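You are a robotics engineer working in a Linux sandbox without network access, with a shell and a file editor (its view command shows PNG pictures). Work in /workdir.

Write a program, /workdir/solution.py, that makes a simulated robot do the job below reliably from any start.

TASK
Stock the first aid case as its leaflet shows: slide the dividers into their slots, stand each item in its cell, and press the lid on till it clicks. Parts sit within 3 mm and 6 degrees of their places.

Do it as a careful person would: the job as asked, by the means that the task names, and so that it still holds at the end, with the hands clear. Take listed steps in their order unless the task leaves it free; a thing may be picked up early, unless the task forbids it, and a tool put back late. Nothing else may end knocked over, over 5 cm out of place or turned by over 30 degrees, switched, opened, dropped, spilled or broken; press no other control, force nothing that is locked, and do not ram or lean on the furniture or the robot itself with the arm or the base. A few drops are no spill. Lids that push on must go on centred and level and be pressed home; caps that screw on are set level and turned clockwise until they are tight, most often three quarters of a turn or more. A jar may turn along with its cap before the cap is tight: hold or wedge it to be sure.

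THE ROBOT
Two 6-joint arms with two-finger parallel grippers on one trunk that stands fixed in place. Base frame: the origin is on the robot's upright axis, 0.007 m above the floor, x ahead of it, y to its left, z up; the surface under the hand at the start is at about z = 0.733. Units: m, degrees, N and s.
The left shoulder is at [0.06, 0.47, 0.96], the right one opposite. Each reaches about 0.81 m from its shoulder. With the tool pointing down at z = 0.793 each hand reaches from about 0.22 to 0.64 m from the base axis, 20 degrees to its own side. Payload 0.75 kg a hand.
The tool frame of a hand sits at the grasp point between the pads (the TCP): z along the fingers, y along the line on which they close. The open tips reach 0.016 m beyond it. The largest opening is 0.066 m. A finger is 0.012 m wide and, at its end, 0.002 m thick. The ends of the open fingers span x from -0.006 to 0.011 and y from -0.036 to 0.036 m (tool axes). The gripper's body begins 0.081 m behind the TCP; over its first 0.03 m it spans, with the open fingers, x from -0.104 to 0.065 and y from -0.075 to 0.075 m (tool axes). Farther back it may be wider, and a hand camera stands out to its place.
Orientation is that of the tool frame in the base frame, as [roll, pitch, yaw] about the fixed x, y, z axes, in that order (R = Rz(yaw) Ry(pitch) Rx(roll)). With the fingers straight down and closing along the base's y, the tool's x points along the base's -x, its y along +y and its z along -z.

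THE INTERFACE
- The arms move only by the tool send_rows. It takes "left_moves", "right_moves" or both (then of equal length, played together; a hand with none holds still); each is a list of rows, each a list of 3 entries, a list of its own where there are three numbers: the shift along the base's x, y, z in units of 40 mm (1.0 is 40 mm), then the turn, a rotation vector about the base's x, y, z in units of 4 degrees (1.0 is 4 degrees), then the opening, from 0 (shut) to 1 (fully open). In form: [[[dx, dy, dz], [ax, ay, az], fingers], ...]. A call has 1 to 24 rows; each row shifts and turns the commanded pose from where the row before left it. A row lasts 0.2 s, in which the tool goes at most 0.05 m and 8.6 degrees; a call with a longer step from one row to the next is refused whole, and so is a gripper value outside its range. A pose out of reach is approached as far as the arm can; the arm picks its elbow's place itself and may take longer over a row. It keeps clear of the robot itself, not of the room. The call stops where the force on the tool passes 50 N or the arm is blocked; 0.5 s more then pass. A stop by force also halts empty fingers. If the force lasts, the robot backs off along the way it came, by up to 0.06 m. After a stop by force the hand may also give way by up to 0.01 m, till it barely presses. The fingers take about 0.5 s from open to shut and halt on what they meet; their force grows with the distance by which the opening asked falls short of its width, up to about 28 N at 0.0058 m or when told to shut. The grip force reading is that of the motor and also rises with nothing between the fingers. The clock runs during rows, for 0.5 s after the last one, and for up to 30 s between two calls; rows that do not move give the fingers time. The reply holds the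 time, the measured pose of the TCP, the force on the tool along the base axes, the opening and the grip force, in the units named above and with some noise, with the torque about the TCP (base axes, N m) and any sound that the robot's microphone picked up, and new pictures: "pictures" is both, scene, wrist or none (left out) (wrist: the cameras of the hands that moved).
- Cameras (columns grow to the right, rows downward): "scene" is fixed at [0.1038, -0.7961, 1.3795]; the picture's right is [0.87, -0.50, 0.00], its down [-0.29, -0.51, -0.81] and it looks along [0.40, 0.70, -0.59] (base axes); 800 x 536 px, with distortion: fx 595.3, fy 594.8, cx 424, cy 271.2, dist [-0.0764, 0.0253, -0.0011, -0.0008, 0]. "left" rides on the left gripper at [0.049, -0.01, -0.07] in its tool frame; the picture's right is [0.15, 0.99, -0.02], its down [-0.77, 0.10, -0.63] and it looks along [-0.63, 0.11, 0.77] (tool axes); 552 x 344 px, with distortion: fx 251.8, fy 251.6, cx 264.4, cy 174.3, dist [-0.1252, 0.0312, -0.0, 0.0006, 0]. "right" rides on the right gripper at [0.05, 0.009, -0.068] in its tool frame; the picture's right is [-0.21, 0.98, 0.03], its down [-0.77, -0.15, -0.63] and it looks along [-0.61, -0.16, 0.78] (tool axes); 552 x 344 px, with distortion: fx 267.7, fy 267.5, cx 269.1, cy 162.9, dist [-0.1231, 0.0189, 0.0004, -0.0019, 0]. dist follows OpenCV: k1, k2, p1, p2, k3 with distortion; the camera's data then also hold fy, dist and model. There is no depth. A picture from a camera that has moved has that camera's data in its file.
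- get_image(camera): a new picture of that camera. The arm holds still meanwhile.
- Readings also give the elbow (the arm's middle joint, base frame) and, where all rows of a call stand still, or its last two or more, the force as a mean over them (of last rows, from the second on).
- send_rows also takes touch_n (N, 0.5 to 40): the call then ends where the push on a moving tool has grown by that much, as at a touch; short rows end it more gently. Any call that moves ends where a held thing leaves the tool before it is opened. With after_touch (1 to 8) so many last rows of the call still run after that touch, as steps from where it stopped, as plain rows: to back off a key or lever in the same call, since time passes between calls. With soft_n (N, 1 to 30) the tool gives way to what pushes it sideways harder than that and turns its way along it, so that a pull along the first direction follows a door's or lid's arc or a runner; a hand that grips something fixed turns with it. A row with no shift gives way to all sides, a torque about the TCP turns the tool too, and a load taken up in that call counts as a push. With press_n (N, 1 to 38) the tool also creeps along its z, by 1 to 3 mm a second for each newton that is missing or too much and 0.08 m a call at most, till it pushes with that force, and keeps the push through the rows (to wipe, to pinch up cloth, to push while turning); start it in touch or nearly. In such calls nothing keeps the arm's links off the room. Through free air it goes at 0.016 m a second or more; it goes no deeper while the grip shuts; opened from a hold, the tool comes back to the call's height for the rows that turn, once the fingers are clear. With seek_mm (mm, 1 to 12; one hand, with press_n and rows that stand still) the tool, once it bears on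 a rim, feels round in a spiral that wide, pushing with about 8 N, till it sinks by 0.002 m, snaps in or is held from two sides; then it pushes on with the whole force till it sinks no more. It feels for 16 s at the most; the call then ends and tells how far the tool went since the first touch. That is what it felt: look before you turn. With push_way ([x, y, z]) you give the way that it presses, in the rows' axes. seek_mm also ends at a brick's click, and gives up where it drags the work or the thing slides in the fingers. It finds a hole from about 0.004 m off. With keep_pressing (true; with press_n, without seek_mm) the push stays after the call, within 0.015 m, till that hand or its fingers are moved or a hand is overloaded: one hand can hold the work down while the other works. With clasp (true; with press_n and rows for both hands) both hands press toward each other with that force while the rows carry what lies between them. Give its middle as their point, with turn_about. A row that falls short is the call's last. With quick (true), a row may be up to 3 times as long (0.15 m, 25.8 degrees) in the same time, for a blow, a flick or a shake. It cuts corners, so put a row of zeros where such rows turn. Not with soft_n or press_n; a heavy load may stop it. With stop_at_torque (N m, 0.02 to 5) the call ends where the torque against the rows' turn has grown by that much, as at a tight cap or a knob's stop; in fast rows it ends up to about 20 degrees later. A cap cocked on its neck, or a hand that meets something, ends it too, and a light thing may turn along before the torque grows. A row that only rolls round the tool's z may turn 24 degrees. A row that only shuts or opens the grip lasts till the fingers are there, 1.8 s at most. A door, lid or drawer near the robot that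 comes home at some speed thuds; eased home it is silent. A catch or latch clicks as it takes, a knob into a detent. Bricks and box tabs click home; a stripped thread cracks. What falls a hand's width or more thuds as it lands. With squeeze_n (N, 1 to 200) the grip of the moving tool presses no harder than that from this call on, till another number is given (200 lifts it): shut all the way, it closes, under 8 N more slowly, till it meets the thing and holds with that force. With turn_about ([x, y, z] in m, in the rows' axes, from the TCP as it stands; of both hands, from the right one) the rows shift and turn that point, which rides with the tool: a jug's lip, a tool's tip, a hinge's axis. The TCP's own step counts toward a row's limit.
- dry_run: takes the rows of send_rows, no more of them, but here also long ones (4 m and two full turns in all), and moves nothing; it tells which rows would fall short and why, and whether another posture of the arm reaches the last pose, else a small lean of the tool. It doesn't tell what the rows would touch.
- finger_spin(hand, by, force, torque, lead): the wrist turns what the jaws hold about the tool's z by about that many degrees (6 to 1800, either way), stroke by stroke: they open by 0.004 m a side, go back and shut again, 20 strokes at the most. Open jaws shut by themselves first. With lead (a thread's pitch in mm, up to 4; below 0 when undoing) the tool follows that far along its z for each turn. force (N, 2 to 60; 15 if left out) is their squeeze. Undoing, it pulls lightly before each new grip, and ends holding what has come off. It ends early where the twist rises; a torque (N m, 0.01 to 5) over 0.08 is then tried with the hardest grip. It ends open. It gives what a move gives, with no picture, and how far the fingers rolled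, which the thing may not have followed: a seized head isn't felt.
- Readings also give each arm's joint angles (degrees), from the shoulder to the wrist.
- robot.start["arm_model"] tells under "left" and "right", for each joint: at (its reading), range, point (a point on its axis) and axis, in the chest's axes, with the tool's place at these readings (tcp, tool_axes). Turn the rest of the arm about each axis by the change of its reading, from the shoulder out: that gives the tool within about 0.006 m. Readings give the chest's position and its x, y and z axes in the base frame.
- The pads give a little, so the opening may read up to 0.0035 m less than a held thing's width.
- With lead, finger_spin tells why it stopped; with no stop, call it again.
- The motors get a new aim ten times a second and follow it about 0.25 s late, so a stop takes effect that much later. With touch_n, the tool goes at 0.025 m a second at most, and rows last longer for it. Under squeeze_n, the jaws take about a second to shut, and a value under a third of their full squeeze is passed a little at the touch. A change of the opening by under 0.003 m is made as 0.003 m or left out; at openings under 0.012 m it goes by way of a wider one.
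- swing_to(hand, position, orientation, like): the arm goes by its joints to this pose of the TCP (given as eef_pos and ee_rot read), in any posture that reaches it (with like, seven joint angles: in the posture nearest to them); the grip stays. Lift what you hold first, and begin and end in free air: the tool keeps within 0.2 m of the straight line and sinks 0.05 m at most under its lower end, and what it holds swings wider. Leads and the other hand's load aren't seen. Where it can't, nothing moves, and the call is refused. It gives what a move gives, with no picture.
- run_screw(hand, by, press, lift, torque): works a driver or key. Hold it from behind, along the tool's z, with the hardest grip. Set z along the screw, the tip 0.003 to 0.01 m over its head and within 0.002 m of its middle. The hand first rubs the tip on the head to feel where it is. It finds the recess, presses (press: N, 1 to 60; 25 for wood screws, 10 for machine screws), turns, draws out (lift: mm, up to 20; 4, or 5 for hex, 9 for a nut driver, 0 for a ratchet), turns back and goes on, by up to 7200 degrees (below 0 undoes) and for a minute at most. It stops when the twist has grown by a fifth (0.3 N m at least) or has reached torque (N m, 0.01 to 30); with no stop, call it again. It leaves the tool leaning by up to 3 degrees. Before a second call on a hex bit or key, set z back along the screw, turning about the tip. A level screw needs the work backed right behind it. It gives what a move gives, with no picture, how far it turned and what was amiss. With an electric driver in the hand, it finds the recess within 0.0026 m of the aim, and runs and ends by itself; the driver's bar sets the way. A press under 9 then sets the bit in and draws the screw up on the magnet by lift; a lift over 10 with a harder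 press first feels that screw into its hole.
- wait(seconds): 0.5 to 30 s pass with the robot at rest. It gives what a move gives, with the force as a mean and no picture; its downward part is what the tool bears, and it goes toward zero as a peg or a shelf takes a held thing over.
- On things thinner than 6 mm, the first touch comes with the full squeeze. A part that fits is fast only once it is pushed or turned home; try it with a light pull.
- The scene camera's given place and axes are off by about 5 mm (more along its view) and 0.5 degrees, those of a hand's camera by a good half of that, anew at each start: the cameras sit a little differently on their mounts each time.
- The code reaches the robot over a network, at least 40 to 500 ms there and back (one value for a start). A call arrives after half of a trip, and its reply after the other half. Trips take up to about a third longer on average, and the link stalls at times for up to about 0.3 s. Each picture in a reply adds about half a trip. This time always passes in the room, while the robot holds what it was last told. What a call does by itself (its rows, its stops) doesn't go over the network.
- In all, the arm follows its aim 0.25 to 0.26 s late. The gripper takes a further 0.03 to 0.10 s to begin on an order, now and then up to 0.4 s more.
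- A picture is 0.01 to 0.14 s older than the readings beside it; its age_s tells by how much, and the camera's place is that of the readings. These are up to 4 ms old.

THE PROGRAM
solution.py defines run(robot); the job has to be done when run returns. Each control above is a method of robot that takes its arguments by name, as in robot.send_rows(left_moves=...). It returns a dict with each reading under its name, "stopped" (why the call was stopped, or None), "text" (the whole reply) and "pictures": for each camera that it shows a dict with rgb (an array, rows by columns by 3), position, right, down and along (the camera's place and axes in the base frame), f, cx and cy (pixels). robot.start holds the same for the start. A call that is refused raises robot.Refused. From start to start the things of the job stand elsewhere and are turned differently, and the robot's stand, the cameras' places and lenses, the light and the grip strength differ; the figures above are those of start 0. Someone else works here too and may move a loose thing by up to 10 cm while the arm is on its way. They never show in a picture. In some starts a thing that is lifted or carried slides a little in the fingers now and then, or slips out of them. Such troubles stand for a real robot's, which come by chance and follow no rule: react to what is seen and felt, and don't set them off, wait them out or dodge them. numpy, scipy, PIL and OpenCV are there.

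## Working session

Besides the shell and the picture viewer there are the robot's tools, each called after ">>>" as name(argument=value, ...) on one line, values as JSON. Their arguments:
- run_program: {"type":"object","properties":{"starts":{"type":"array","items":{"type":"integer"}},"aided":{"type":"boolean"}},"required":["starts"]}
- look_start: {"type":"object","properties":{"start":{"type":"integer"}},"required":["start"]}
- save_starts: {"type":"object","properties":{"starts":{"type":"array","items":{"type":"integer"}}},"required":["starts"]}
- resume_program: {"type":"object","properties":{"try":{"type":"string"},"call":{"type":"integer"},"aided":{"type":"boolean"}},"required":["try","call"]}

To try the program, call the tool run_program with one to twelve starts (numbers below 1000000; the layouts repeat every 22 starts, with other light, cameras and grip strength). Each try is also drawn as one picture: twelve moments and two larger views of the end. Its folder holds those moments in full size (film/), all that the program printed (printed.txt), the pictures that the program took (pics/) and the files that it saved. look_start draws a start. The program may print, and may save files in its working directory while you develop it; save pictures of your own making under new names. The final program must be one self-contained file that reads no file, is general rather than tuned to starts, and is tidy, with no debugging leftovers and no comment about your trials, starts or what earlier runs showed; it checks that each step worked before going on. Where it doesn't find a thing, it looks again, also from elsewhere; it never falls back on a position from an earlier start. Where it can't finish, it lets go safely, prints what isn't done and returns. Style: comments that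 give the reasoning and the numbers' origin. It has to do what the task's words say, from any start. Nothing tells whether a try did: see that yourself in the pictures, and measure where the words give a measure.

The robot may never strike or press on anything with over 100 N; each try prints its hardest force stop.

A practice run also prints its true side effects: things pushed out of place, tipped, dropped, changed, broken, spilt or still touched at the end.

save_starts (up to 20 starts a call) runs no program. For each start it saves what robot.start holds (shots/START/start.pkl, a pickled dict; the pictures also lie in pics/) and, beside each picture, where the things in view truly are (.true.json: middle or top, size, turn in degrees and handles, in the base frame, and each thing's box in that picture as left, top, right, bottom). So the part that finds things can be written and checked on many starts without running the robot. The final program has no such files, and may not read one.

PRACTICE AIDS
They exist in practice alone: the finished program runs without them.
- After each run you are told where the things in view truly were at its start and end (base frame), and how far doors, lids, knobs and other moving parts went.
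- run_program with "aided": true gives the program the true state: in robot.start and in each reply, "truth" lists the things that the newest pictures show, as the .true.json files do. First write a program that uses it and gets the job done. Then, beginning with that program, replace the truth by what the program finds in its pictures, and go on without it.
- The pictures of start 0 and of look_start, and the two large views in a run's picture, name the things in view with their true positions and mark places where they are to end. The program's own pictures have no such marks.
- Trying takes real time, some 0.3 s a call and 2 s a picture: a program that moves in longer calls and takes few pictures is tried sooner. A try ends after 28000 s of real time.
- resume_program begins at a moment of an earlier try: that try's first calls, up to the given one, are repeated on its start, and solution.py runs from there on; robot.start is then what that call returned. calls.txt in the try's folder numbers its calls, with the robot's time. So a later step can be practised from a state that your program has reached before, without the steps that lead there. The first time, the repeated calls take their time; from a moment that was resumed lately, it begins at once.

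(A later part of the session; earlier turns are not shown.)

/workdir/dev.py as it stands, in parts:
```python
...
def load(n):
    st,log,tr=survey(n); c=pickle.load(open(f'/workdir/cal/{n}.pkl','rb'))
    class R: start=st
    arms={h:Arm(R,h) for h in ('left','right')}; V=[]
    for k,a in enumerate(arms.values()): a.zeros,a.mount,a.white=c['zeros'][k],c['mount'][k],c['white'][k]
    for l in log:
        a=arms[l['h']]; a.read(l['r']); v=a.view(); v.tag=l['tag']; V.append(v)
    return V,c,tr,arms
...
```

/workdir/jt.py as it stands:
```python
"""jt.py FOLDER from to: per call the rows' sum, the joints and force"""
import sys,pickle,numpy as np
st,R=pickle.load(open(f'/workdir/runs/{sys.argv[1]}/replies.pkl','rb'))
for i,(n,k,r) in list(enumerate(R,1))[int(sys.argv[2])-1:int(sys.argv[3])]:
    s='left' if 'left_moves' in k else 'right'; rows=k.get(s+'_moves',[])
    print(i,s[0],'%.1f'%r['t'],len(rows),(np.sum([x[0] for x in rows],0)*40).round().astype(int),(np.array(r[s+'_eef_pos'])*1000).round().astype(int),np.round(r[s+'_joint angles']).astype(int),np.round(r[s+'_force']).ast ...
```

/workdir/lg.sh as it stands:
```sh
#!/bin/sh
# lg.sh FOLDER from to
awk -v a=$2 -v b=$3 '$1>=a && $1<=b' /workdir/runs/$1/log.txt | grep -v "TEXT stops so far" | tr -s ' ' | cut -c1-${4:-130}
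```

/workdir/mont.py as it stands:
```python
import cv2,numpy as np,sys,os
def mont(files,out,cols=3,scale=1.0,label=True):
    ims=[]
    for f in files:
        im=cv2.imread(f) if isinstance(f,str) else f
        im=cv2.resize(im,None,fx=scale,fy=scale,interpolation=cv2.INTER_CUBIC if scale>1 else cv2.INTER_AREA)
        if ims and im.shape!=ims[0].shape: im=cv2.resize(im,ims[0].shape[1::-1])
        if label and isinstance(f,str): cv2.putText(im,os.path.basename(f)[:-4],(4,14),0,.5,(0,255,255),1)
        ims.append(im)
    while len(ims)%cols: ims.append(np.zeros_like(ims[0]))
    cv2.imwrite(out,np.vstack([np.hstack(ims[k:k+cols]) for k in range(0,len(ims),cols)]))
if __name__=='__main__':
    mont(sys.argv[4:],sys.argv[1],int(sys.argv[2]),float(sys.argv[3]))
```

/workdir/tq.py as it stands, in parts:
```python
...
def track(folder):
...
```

```bash
cd /workdir && cat tk.py; for s in 62; do grep "truth eye\|SEAT eye\|truth iod\|SEAT iod\|truth bandage s\|SEAT bandage s" runs/030_start$s/log.txt | tr -s ' '; done; ./lg.sh 030_start62 230 238; python3 jt.py 030_start62 233 238;  ./lg.sh 030_start71 459 464; python3 jt.py 030_start71 459 464
```

```text
"""tk.py FOLDER name a b: a thing's true pose in the case (or base) per call, with gap, tool z and force"""
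import sys,pickle,numpy as np
st,R=pickle.load(open(f'/workdir/runs/{sys.argv[1]}/replies.pkl','rb'))
for i in range(int(sys.argv[3]),int(sys.argv[4])+1):
    _,k,r=R[i-1]; s='left' if 'left_moves' in k else 'right'; T=r.get('truth') or []; c=[t for t in T if t['name']=='first aid case']; o=''
    for t in T:
        if sys.argv[2] in t['name']:
            p=np.array(t['centre'])*1000; y=t.get('yaw',0)
            if c and t is not c[0] and np.linalg.norm(p/1000-c[0]['centre'])<.2:
                a=np.radians((c[0]['yaw']+135)%180-135); d=p-np.array(c[0]['centre'])*1000; p=np.array([d[0]*np.cos(a)+d[1]*np.sin(a),d[1]*np.cos(a)-d[0]*np.sin(a),d[2]+18]); y=(y-c[0]['yaw']+90)%180-90
            if sys.argv[2]!='divider' or np.linalg.norm(np.subtract(t['centre'],r[s+'_eef_pos']))<.03: o+=' %s t%s y%.0f'%(p.round().astype(int).tolist(),t.get('tilt'),y)
    print(i,s[0],'n%d'%len(k[s+'_moves']),'g%.0f/%.0f'%(r[s+'_finger_gap']*1000,k[s+'_moves'][-1][2]*66),(np.array(r[s+'_eef_pos'])*1000).round().astype(int).tolist(),'F',np.round(r[s+'_force']).astype(int).tolist(),o)
221 truth iodine bottle [-24.6 36.2 118. ] tilt 3 yaw -9 mine [-26.5 35.4 117.2] tilt 0.4 yaw 15.2
225 truth iodine bottle [-22.4 36.5 57. ] tilt 3 yaw -9 mine [-24. 35.6 57.4] tilt 0.3 yaw 14.8
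229 SEAT iodine bottle [0. 0.4 0.1 0.2 0.1 0.4] s0.58 c0.86
229 truth iodine bottle [-23.7 35.9 41. ] tilt 0 yaw -8 mine [-25. 35.5 41. ] tilt 0.3 yaw 15.4
252 truth iodine bottle [-23.7 35.9 41. ] tilt 0 yaw -8 mine [ 27.2 35.4 114.5] tilt 0.4 yaw -30.3
306 truth eye wash bottle [-99.4 -35.7 122. ] tilt 0 yaw 20 mine [-100.3 -35.7 121.3] tilt 0.1 yaw 14.9
310 truth eye wash bottle [-100. -34.5 56. ] tilt 0 yaw 20 mine [-100.4 -34.4 55.2] tilt 0.4 yaw 15.2
314 SEAT eye wash bottle [ 0.2 0.4 0. -0.2 0.2 -0.1] s0.58 c0.89
314 truth eye wash bottle [-99.1 -34.8 40. ] tilt 0 yaw 20 mine [-99.8 -34.7 40. ] tilt 0.2 yaw 14.9
340 truth bandage strip box [-11.8 -36.2 121. ] tilt 0 yaw 0 mine [-12.6 -35.4 120.1] tilt 0.2 yaw 0.0
344 truth bandage strip box [-12.7 -35.8 56. ] tilt 0 yaw 0 mine [-12.5 -35.2 55. ] tilt 0.8 yaw -0.1
350 SEAT bandage strip box [-1.1 0.4 0.2 0. -0.5 -0. ] s0.88 c0.86
350 truth bandage strip box [-13.3 -34.5 39. ] tilt 0 yaw 0 mine [-13.6 -34.7 39.2] tilt 0.5 yaw -0.0
389 SEAT iodine bottle [ 0.2 0.2 0. -0.3 -0. -0. ] s0.68 c0.84
389 truth iodine bottle [-23.7 35.9 41. ] tilt 0 yaw -8 mine [-24.8 35.3 41. ] tilt 0.3 yaw 15.0
389 SEAT eye wash bottle [ 0.8 0.9 -0.1 -0.7 0.1 -0.3] s0.57 c0.94
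389 truth eye wash bottle [-99.1 -34.8 40. ] tilt 0 yaw 20 mine [-99.2 -34.2 39.8] tilt 0.7 yaw 14.7
389 SEAT bandage strip box [-1. 0.5 0. -0.3 -0.2 0. ] s0.86 c0.90
389 truth bandage strip box [-13.3 -34.5 39. ] tilt 0 yaw 0 mine [-13.5 -34.6 39. ] tilt 0.4 yaw 0.0
230 fit before (289.4 371.5 752.7 y-2.3 t1.0) s0.73 c0.96 n141
230 shift [-0.2 0.4 1. 0.6 0.7 0.8]
232 fit before (289.3 371.6 752.3 y-1.7 t1.5) s0.71 c0.98 n138
232 shift [-0.1 0.1 -0.4 0.2 0.5 0.7]
233 feel [-1.2 -0.3 -0.9 -0.2 0.2 -0.2]
235 gap 41.1 6.1
236 STOPPED stopped in row 6 (left hand): the held thing left the tool; the commanded pose is now the measured one
236 SHORT [-20.5 6. 130.6 -5. 42.8 13.7] 
238 MISHAP the cotton ball jar has slipped from the fingers
238 CHECKPOINT 9 cpu 60
233 l 674.9 6 [  1   1 -27] [280 376 805] [ 21   3   0 144   6  32 -15] [ 1 -1  5] 53.6 
234 l 677.0 1 [0 0 0] [280 376 804] [ 20   3   0 144   6  32 -15] [ 1 -2  4] 41.1 
235 l 678.3 1 [0 0 0] [280 376 804] [ 20   3   0 144   6  32 -15] [ 2 -2  4] 41.1 
236 l 681.3 6 [ 5 -4 47] [281 375 847] [ 20  -5   0 142   5  43 -14] [-2  0 -2] 20.4 
237 l 682.5 1 [0 0 0] [281 375 847] [ 21  -5   0 142   5  43 -13] [0 1 2] 0.4 
238 l 683.7 1 [0 0 0] [281 375 847] [ 21  -5   0 142   5  43 -13] [-1  1  2] 0.4 
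460 gap 39.2 8.2
461 STOPPED stopped in row 6 (right hand): the held thing left the tool; the commanded pose is now the measured one
461 SHORT [ 39.8 64.9 35.6 15.9 65.9 -60.2] 
464 MISHAP the cold spray can has slipped from the fingers
464 CHECKPOINT 4 cpu 80
459 r 1102.1 1 [0 0 0] [503 -37 802] [ 40  57   0  50  17  61 -62] [-6 -4  4] 39.2 
460 r 1103.0 1 [0 0 0] [503 -36 802] [ 40  57   0  50  17  61 -62] [-5 -5  2] 39.2 
461 r 1105.6 6 [ 4  2 64] [504 -34 848] [ 40  54   0  47  16  66 -60] [-10  -8  -1] 23.0 
462 r 1106.4 1 [0 0 0] [505 -34 849] [ 40  54   0  47  16  66 -60] [-8 -6  1] 6.7 
463 r 1107.3 1 [0 0 0] [505 -34 849] [ 40  54   0  47  16  66 -60] [-8 -7  0] 0.0 
464 r 1108.2 1 [0 0 0] [505 -34 849] [ 40  54   0  47  16  66 -60] [-8 -7  0] 0.0 
```

```bash
cd /workdir; for r in 020_start0 021_start2 022_start61 024_start1; do grep -n "squeeze" runs/$r/solution.py | cut -c1-150 | head -4; done; python3 tk.py 030_start62 cotton 235 238;  python3 tk.py 030_start71 spray 460 463; grep -h "left the tool" runs/0[012]*/log.txt | cut -c1-60
```

```text
254:    `squeeze` newtons at most, and no farther than to `shut`.
257:    def __init__(self, name, solids, holds, sideways=(0,), turns=2, squeeze=200, shut=0):
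260:        self.squeeze, self.shut = squeeze, shut * MM
299:    return Part(name, [block(colour, span(length), span(43.6), (0, height))], holds, (-15, -7, 0, 7, 15), squeeze=10)
254:    `squeeze` newtons at most, and no farther than to `shut`.
257:    def __init__(self, name, solids, holds, sideways=(0,), turns=2, squeeze=200, shut=0):
260:        self.squeeze, self.shut = squeeze, shut * MM
299:    return Part(name, [block(colour, span(length), span(43.6), (0, height))], holds, (-15, -7, 0, 7, 15), squeeze=10)
254:    `squeeze` newtons at most, and no farther than to `shut`.
257:    def __init__(self, name, solids, holds, sideways=(0,), depth=0, turns=2, squeeze=200, shut=0):
260:        self.squeeze, self.shut = squeeze, shut * MM
300:    return Part(name, [block(colour, span(length), span(43.6), (0, height))], holds, (-15, -7, 0, 7, 15), squeeze=10)
271:    axes about which it can topple. It is held with `squeeze` newtons at most.
274:    def __init__(self, name, solids, holds, sideways=(0,), depth=0, turns=2, falls='', squeeze=200):
276:        self.kind = self.squeezed = self
277:        self.squeeze = squeeze
235 l n1 g41/0 [280, 376, 804] F [2, -2, 4] 
236 l n6 g20/0 [281, 375, 847] F [-2, 0, -2] 
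237 l n1 g0/0 [281, 375, 847] F [0, 1, 2] 
238 l n1 g0/0 [281, 375, 847] F [-1, 1, 2] 
460 r n1 g39/0 [503, -36, 802] F [-5, -5, 2] 
461 r n6 g23/0 [504, -34, 848] F [-10, -8, -1] 
462 r n1 g7/0 [505, -34, 849] F [-8, -6, 1] 
463 r n1 g0/0 [505, -34, 849] F [-8, -7, 0] 
298 STOPPED stopped in row 6 (left hand): the held thing lef
```

```bash
cd /workdir && ./lg.sh 030_start71 396 412 125 | grep -v "surprise\|fit case" | tail -32; python3 tk.py 030_start71 "burn" 403 411
```

```text
396 fit before (488.4 247.4 742.4 y-0.6 t0.2) s0.67 c0.97 n207
396 shift [-0.4 0.5 0.2 -0.3 -0.2 -0.5]
397 feel [-0.1 -1.3 0. 0.3 -0.1 -0.2]
400 gap 27.4 0.5
402 fit held (369.0 -80.7 839.7 y-72.5 t0.4) s0.37 c0.77 n182
402 in hand [-1.1 0.1 -1.1 0.1 0.3 0. ]
403 fit held (446.4 -79.5 824.5 y-72.4 t0.2) s0.45 c0.84 n180
403 in hand [-0.9 0. -1.4 0. -0.5 0. ]
403 fit near (449.3 24.7 741.9 y-72.3 t0.2) s0.60 c0.93 n90
403 truth elastic bandage [ 97.3 -33.7 111. ] tilt None yaw 72 mine [ 98.4 -34.2 110. ] tilt 0.2 yaw -0.1
405 feel [ 0.5 -0.1 0.2 -0.1 -0.1 -0. ]
406 feel [ 0.8 -0.5 0.8 -0.1 -0.2 -0.3]
407 feel [ 0.5 -0.6 0.8 -0.2 -0.1 -0.2]
407 fit held (446.6 -81.3 764.1 y-72.5 t1.1) s0.51 c0.72 n84
407 in hand [-0.8 -0. 0.3 -0. 1.4 -0. ]
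407 fit near (449.5 24.1 741.3 y-72.3 t0.3) s0.41 c0.84 n72
407 truth elastic bandage [100.2 -34.7 50. ] tilt None yaw 72 mine [100.2 -34.6 50.3] tilt 1.2 yaw -0.3
408 feel [ 0.3 0.1 -2.5 0.1 -0.1 -0. ]
408 weight 0.15
410 LAG 22 [ 2.5 -3.7 32. -2.2 -1.7 0.2] [-50.1 69.6 36.8 -17.4 48.6 27.6]
411 fit after (99.6 -30.7 5.8 y-0.8 t0.5) s0.56 c0.90 n116
411 SEAT elastic bandage [-0.5 4.2 -0.2 0.4 -0.3 -0.8] s0.56 c0.90
411 truth elastic bandage [100.1 -32. 33. ] tilt None yaw 75 mine [ 99.5 -30.9 33.3] tilt 0.5 yaw -0.8
412 fit after (101.3 -31.0 5.3 y-0.9 t0.9) s0.54 c0.91 n216
412 SEAT elastic bandage [ 0.9 4.1 -0.7 -0.2 -0.9 -0.9] s0.54 c0.91
412 truth elastic bandage [100.1 -32. 33. ] tilt None yaw 75 mine [100.9 -31. 32.8] tilt 0.9 yaw -0.9
403 l n8 g24/0 [452, -69, 880] F [-3, 4, 2]  [-48, -34, 34] t0 y-51
404 l n3 g24/0 [453, -70, 881] F [-13, 16, -1]  [-48, -34, 34] t0 y-51
405 l n5 g24/0 [453, -71, 858] F [0, 0, 4]  [-48, -34, 34] t0 y-51
406 l n5 g24/0 [454, -72, 840] F [2, -2, 4]  [-48, -34, 34] t0 y-51
407 l n5 g24/0 [454, -72, 820] F [0, -2, 4]  [-48, -34, 34] t0 y-51
408 l n6 g24/0 [454, -70, 799] F [4, -5, 3]  [-48, -34, 34] t0 y-51
409 l n1 g45/53 [454, -71, 799] F [-5, 5, 2]  [-48, -34, 34] t0 y-51
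410 l n7 g53/53 [449, -66, 808] F [20, -24, -18]  [-48, -34, 34] t0 y-53
411 l n12 g66/66 [391, -30, 856] F [1, -2, 4]  [-48, -34, 34] t0 y-53
```

```bash
cd /workdir && cat > fr.py <<'E'
import glob,numpy as np,sys
from tq import *
rows_=[]
for f in sorted(sum((glob.glob('runs/%s*/replies.pkl'%a) for a in sys.argv[1:]),[])):
    d=f.split('/')[1]; prev={}; n=0
    for i,s,rows,r,a,e,tau,ok,J,T in track(d):
        F=np.array(r[s+'_force']); t=(J.T@np.r_[F,np.cross(-.25*T[:3,2],F)])[1]; lev=-(J.T@np.r_[S.UP,np.cross(-.15*T[:3,2],S.UP)])[1]
        up=np.sum([x[0] for x in rows],0)[2]*40
        if s in prev and up>40 and len(rows)<9 and not r['stopped']:
            rows_.append((lev,t/lev,r[s+'_finger_gap']))
            if t/lev>11.5 and n<3: n+=1; print(d,i,s[0],'lev %.3f t/lev %.1f dj2 %.1f gap %.0f'%(lev,t/lev,(a-prev[s])[1]/S.DEG,r[s+'_finger_gap']*1e3))
        prev[s]=a
R=np.array(rows_)
for l in np.arange(.5,.7,.02):
    k=(R[:,0]>l)&(R[:,0]<l+.02)
    if k.any(): print('%.2f'%l,k.sum(),np.percentile(R[k,1],[10,50,90,100]).round(1))
E
python3 fr.py 02 030 2>&1 | tail -32; python3 tk.py 030_start71 "first aid" 408 434 | awk '{k=$(NF-4) $(NF-3) $(NF-2) $(NF-1) $NF; if (k!=p) print; p=k}'
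```

```text
Traceback (most recent call last):
  File "/workdir/fr.py", line 8, in <module>
    up=np.sum([x[0] for x in rows],0)[2]*40
       ~~~~~~~~~~~~~~~~~~~~~~~~~~~~~~^^^
IndexError: invalid index to scalar variable.
408 l n6 g24/0 [454, -70, 799] F [4, -5, 3]  [452, 26, 760] t0 y-72
410 l n7 g53/53 [449, -66, 808] F [20, -24, -18]  [446, 29, 760] t0 y-75
```

```bash
cd /workdir && sed -i 's/        up=np.sum/        if not rows: continue\n        up=np.sum/' fr.py; python3 fr.py 02 030 2>&1 | tail -32; python3 tk.py 030_start71 "spray" 405 434 | awk '{k=$(NF-4) $(NF-3) $(NF-2) $(NF-1) $NF; if (k!=p) print; p=k}' | head;  python3 tk.py 030_start71 "elastic" 405 434 | awk '{k=$(NF-4) $(NF-3) $(NF-2) $(NF-1) $NF; if (k!=p) print; p=k}' | head -20
```

```text
025_start62 382 r lev 0.580 t/lev 19.5 dj2 -0.1 gap 16
025_start62 512 r lev 0.584 t/lev 16.3 dj2 -0.1 gap 16
025_start62 530 r lev 0.584 t/lev 15.9 dj2 -0.0 gap 17
030_start62 400 r lev 0.554 t/lev 13.2 dj2 -2.4 gap 16
030_start71 410 l lev 0.596 t/lev 19.9 dj2 -0.6 gap 53
0.50 48 [6.  6.9 7.9 8.8]
0.52 42 [6.3 6.9 7.7 8.6]
0.54 63 [ 6.2  6.8  7.6 13.2]
0.56 91 [6.1 6.7 7.9 8.8]
0.58 108 [ 5.6  6.7  8.1 19.9]
0.60 56 [ 5.4  6.4  7.5 10.3]
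0.62 16 [5.8 6.8 7.7 8.3]
405 l n5 g24/0 [453, -71, 858] F [0, 0, 4] 
406 l n5 g24/0 [454, -72, 840] F [2, -2, 4] 
407 l n5 g24/0 [454, -72, 820] F [0, -2, 4] 
408 l n6 g24/0 [454, -70, 799] F [4, -5, 3] 
409 l n1 g45/53 [454, -71, 799] F [-5, 5, 2] 
410 l n7 g53/53 [449, -66, 808] F [20, -24, -18] 
411 l n12 g66/66 [391, -30, 856] F [1, -2, 4] 
412 l n14 g66/66 [424, -24, 875] F [18, -16, -2] 
413 l n3 g66/66 [424, -26, 875] F [-6, 6, 1] 
414 l n22 g66/66 [297, 474, 1053] F [2, 0, -5] 
405 l n5 g24/0 [453, -71, 858] F [0, 0, 4]  [99, -34, 89] tNone y72
406 l n5 g24/0 [454, -72, 840] F [2, -2, 4]  [101, -34, 70] tNone y72
407 l n5 g24/0 [454, -72, 820] F [0, -2, 4]  [100, -35, 50] tNone y72
408 l n6 g24/0 [454, -70, 799] F [4, -5, 3]  [99, -34, 32] tNone y72
409 l n1 g45/53 [454, -71, 799] F [-5, 5, 2]  [99, -34, 33] tNone y72
410 l n7 g53/53 [449, -66, 808] F [20, -24, -18]  [100, -32, 33] tNone y75
420 r n1 g27/0 [441, -68, 794] F [2, 2, 4]  [101, -31, 33] tNone y75
422 r n6 g27/0 [442, -68, 833] F [1, 1, -7]  [101, -31, 70] tNone y75
423 r n6 g27/0 [436, -71, 894] F [12, 13, -1]  [102, -36, 131] tNone y75
424 r n5 g27/0 [435, -72, 883] F [1, 1, 3]  [103, -38, 120] tNone y75
425 r n3 g27/0 [436, -72, 878] F [1, 2, 4]  [103, -37, 115] tNone y75
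426 r n5 g27/0 [437, -72, 857] F [1, 2, 3]  [103, -36, 94] tNone y75
427 r n5 g27/0 [437, -72, 837] F [1, 1, 4]  [102, -36, 74] tNone y75
428 r n5 g27/0 [437, -72, 817] F [1, 1, 4]  [102, -36, 54] tNone y75
429 r n6 g27/0 [436, -72, 800] F [1, 2, 3]  [102, -37, 37] tNone y75
430 r n1 g52/53 [436, -72, 798] F [-3, -3, 4]  [100, -36, 33] tNone y75
```

```bash
cd /workdir && python3 tq.py 030_start71 406 413 | cut -c1-150; python3 - <<'E'
import pickle
st,R=pickle.load(open('/workdir/runs/030_start71/replies.pkl','rb'))
for i in (408,409,410,411): r=R[i-1][2]; print(i,r['t'],r['left_torque'],[l for l in r['text'].split('\n') if not l.startswith(('left_','right_','t:','chest','left joints'))])
st,R=pickle.load(open('/workdir/runs/025_start62/replies.pkl','rb')); print(R[381][2]['right_torque'])
E
ls runs/030_start71/d40[37]* runs/030_start71/d41[1-3]*after*; python3 mont.py /tmp/m.png 2 1 runs/030_start71/d407*near.jpg runs/030_start71/d41[1-3]*after.jpg
```

```text
406 l 5 [  1   0 -19] [-50.2  67.9  34.3 -16.4  51.   26.6] err [-0.9  0.1  0.1 -0.8] tau [ 0.5 -2.4 -1.7 -0.5] 23.7 
407 l 5 [  1   0 -20] [-50.3  69.4  35.2 -16.9  48.6  27.2] err [-0.9  0.2 -0.2 -0.7] tau [-0.7 -2.3 -1.5 -0.3] 23.7 
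408 l 6 [  2   2 -17] [-50.1  70.1  38.3 -18.4  43.9  28.9] err [-0.7 -0.  -0.4 -0.6] tau [-0.  -2.6 -2.5 -1.1] 23.7 
409 l 1 [0 0 0] [-50.1  70.1  38.3 -18.6  43.9  29. ] err [-0.7 -0.  -0.3 -0.7] tau [-0.7 -0.4  0.9  0.8] 45.4 
410 l 7 [ 2 -3 63] [-50.1  69.6  36.8 -17.4  48.6  27.6] err [-0.8 -4.7 -0.3 -0.8] tau [ 1.8  6.7 -1.7 -4.5] 52.6 
411 l 12 [-65  44 -11] [-60.5  64.6  33.4  12.7  74.9  -0.2] err [-0.7  0.9 -1.1  0.4] tau [-0.1 -2.4 -1.5 -0.2] 65.8 
412 l 14 [33  4 39] [-43.9  66.3  31.3 -32.5  75.7 -21.4] err [-0.4 -0.6 -2.3  1.4] tau [ 2.9 -0.9 -4.3 -4.5] 65.8 
413 l 3 [ -3  -1 -16] [-43.9  66.9  30.3 -32.8  76.2 -21.9] err [-0.6  0.9 -2.3  1.3] tau [-0.8  0.2  1.5  1.6] 65.8 
408 972.8 [0.28, 0.12, -0.08] []
409 978.5 [-0.06, -0.44, 0.18] []
410 980.6 [-0.22, -0.12, 0.1] []
411 983.8 [0.24, 0.22, 0.02] []
[0.16, -0.22, 0.02]
runs/030_start71/d403_216_held.jpg
runs/030_start71/d403_217_near.jpg
runs/030_start71/d407_218_held.jpg
runs/030_start71/d407_219_near.jpg
runs/030_start71/d411_221_after.jpg
runs/030_start71/d412_223_after.jpg
runs/030_start71/d412_224_after.jpg
runs/030_start71/d413_226_after.jpg
runs/030_start71/d413_227_after.jpg
```

View /tmp/m.png

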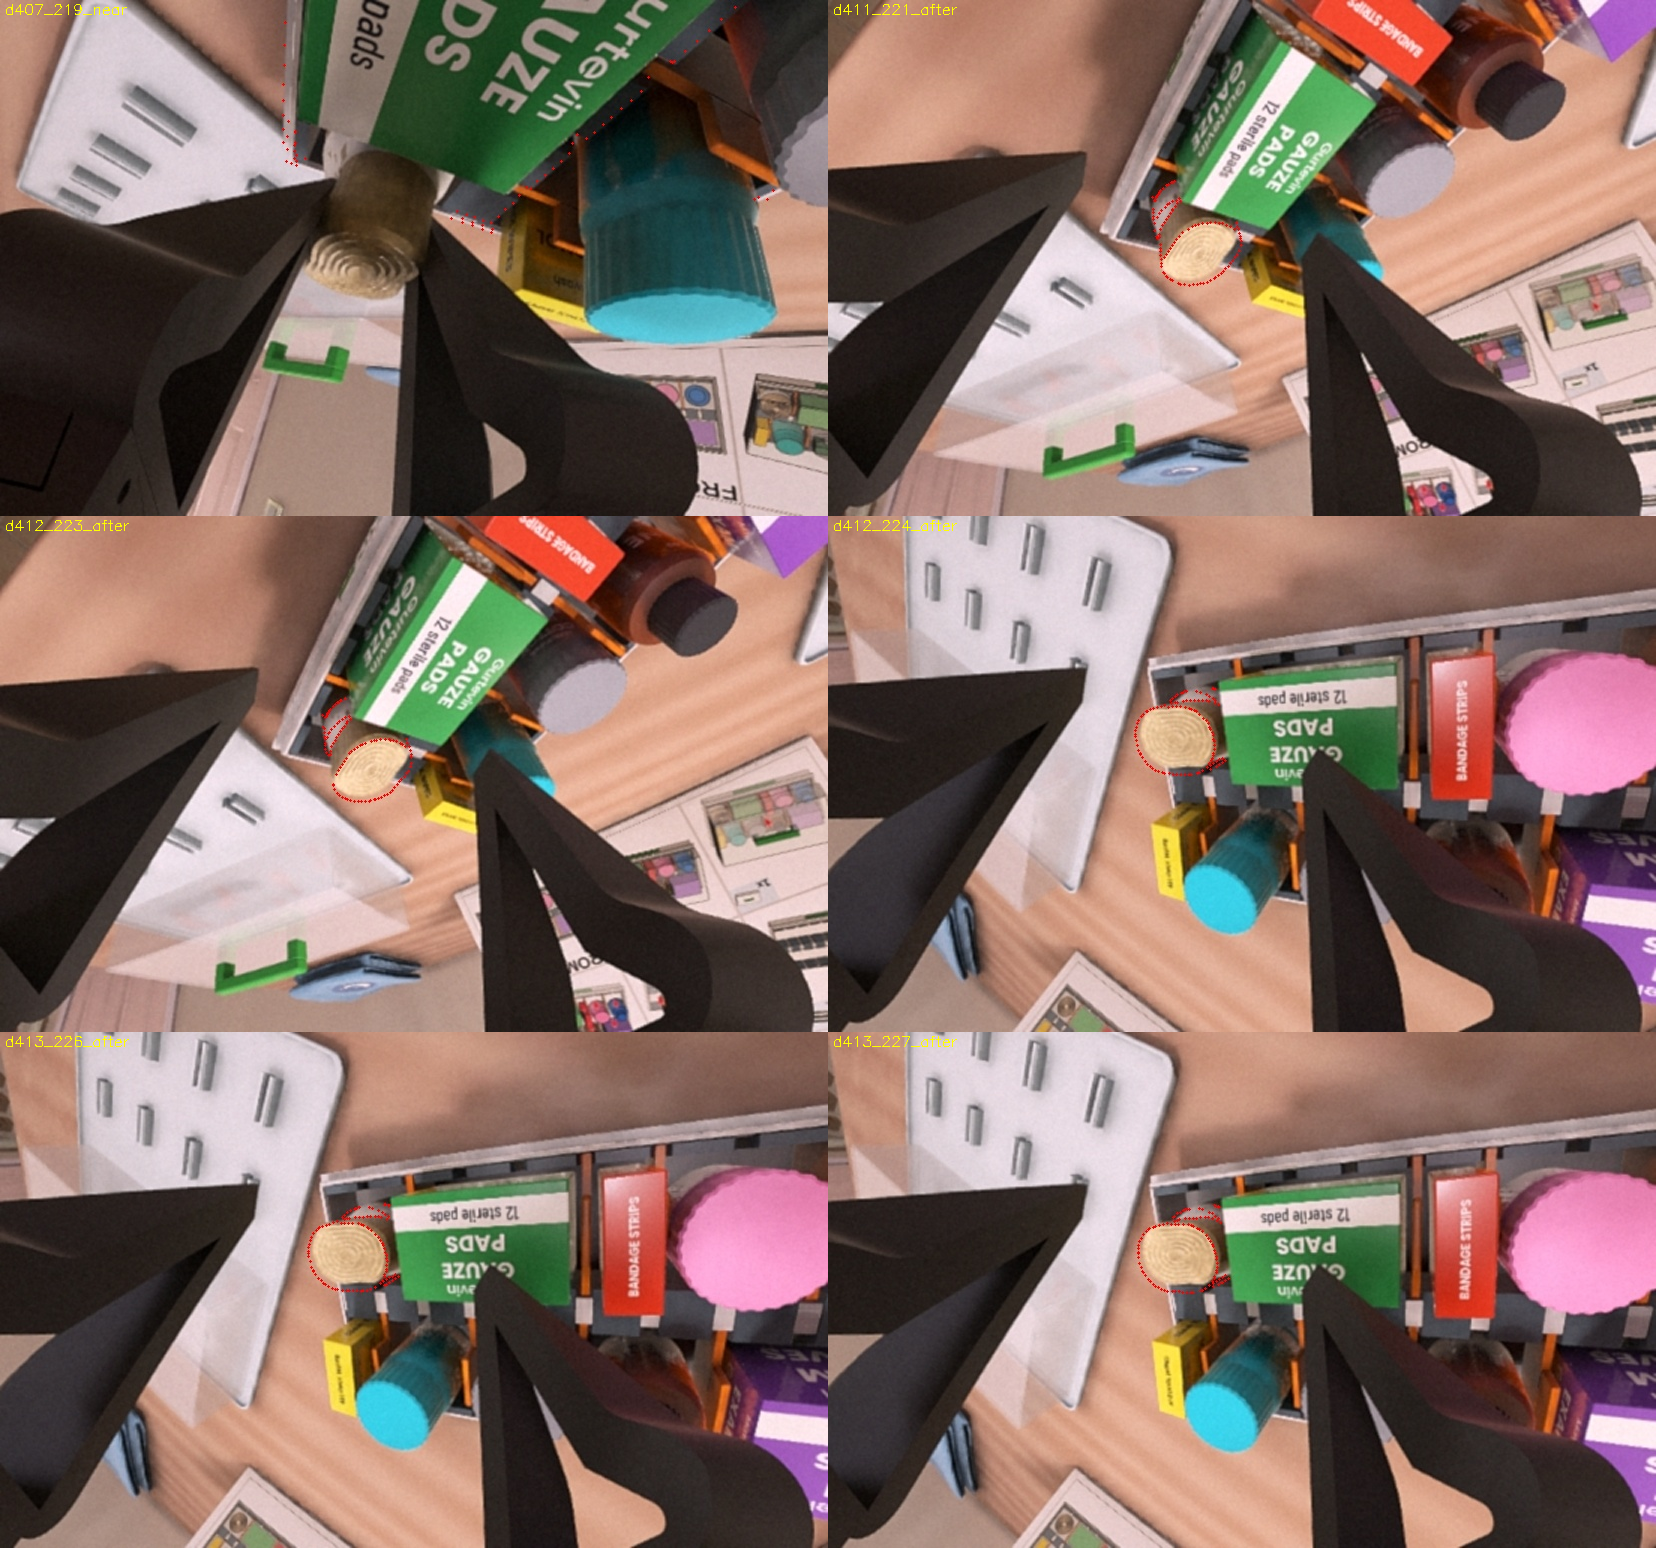

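```bash
cd /workdir && for n in iodine burn gauze glove; do python3 tk.py 030_start71 "$n" 385 436 | awk '{k=$(NF-4) $(NF-3) $(NF-2); if (k!=p) print $1,$(NF-4),$(NF-3),$(NF-2),$(NF-1),$NF; p=k}' | tr '\n' ';'; echo; done; grep "SEAT cold\|SEAT alco\|SEAT iod" runs/030_start71/log.txt | tr -s ' ' | head -5;  python3 - <<'E'
import pickle,numpy as np
st,R=pickle.load(open('/workdir/runs/030_start71/replies.pkl','rb'))
for row in R[409][1]['left_moves']: print(np.round(np.array(row[0])*40,1),np.round(np.array(row[1])*4,1))
print([ (i,round(R[i-1][2]['t'])) for i in range(400,413)])
E
```

```text
385 [-26, 37, 41] t0 y20;410 [-25, 38, 41] t0 y20;
385 [-48, -34, 34] t0 y-51;
385 [37, -33, 111] t0 y0;386 [38, -33, 89] t0 y0;387 [38, -33, 72] t0 y0;388 [38, -33, 52] t0 y0;389 [37, -34, 35] t0 y0;390 [36, -35, 35] t0 y0;391 [37, -34, 35] t0 y0;410 [38, -35, 35] t0 y0;
385 [-88, 37, 37] t0 y0;410 [-87, 37, 37] t0 y0;
243 SEAT iodine bottle [-0.3 0.7 -0.1 -0.4 -0.8 -0. ] s0.68 c0.89
280 SEAT cold spray can [-1.3 -0.1 -0.6 -0.5 -0.2 0.2] s0.86 c0.91
318 SEAT alcohol wipe box [ 1.5 1.8 0.1 -0. -0.2 0.4] s0.88 c0.95
434 SEAT iodine bottle [-0.6 2.8 -0. 0.2 0.1 0.3] s0.70 c0.85
434 SEAT cold spray can [ 2.6 4.7 -0.2 -0.3 0.1 -0.1] s0.72 c0.84
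[ 3.3 -3.5 25. ] [-1.2 -1.2 -0.1]
[ 0.5 -0.7 10.2] [-0.3 -0.2 -0.1]
[-0.4  0.3  8. ] [-0.   0.  -0.1]
[-0.4  0.3  8. ] [-0.   0.  -0.1]
[-0.5  0.2  8. ] [ 0.  -0.  -0.1]
[-0.3  0.1  4. ] [ 0. -0. -0.]
[0. 0. 0.] [0. 0. 0.]
[(400, 955), (401, 957), (402, 962), (403, 964), (404, 966), (405, 967), (406, 969), (407, 971), (408, 973), (409, 978), (410, 981), (411, 984), (412, 988)]
```

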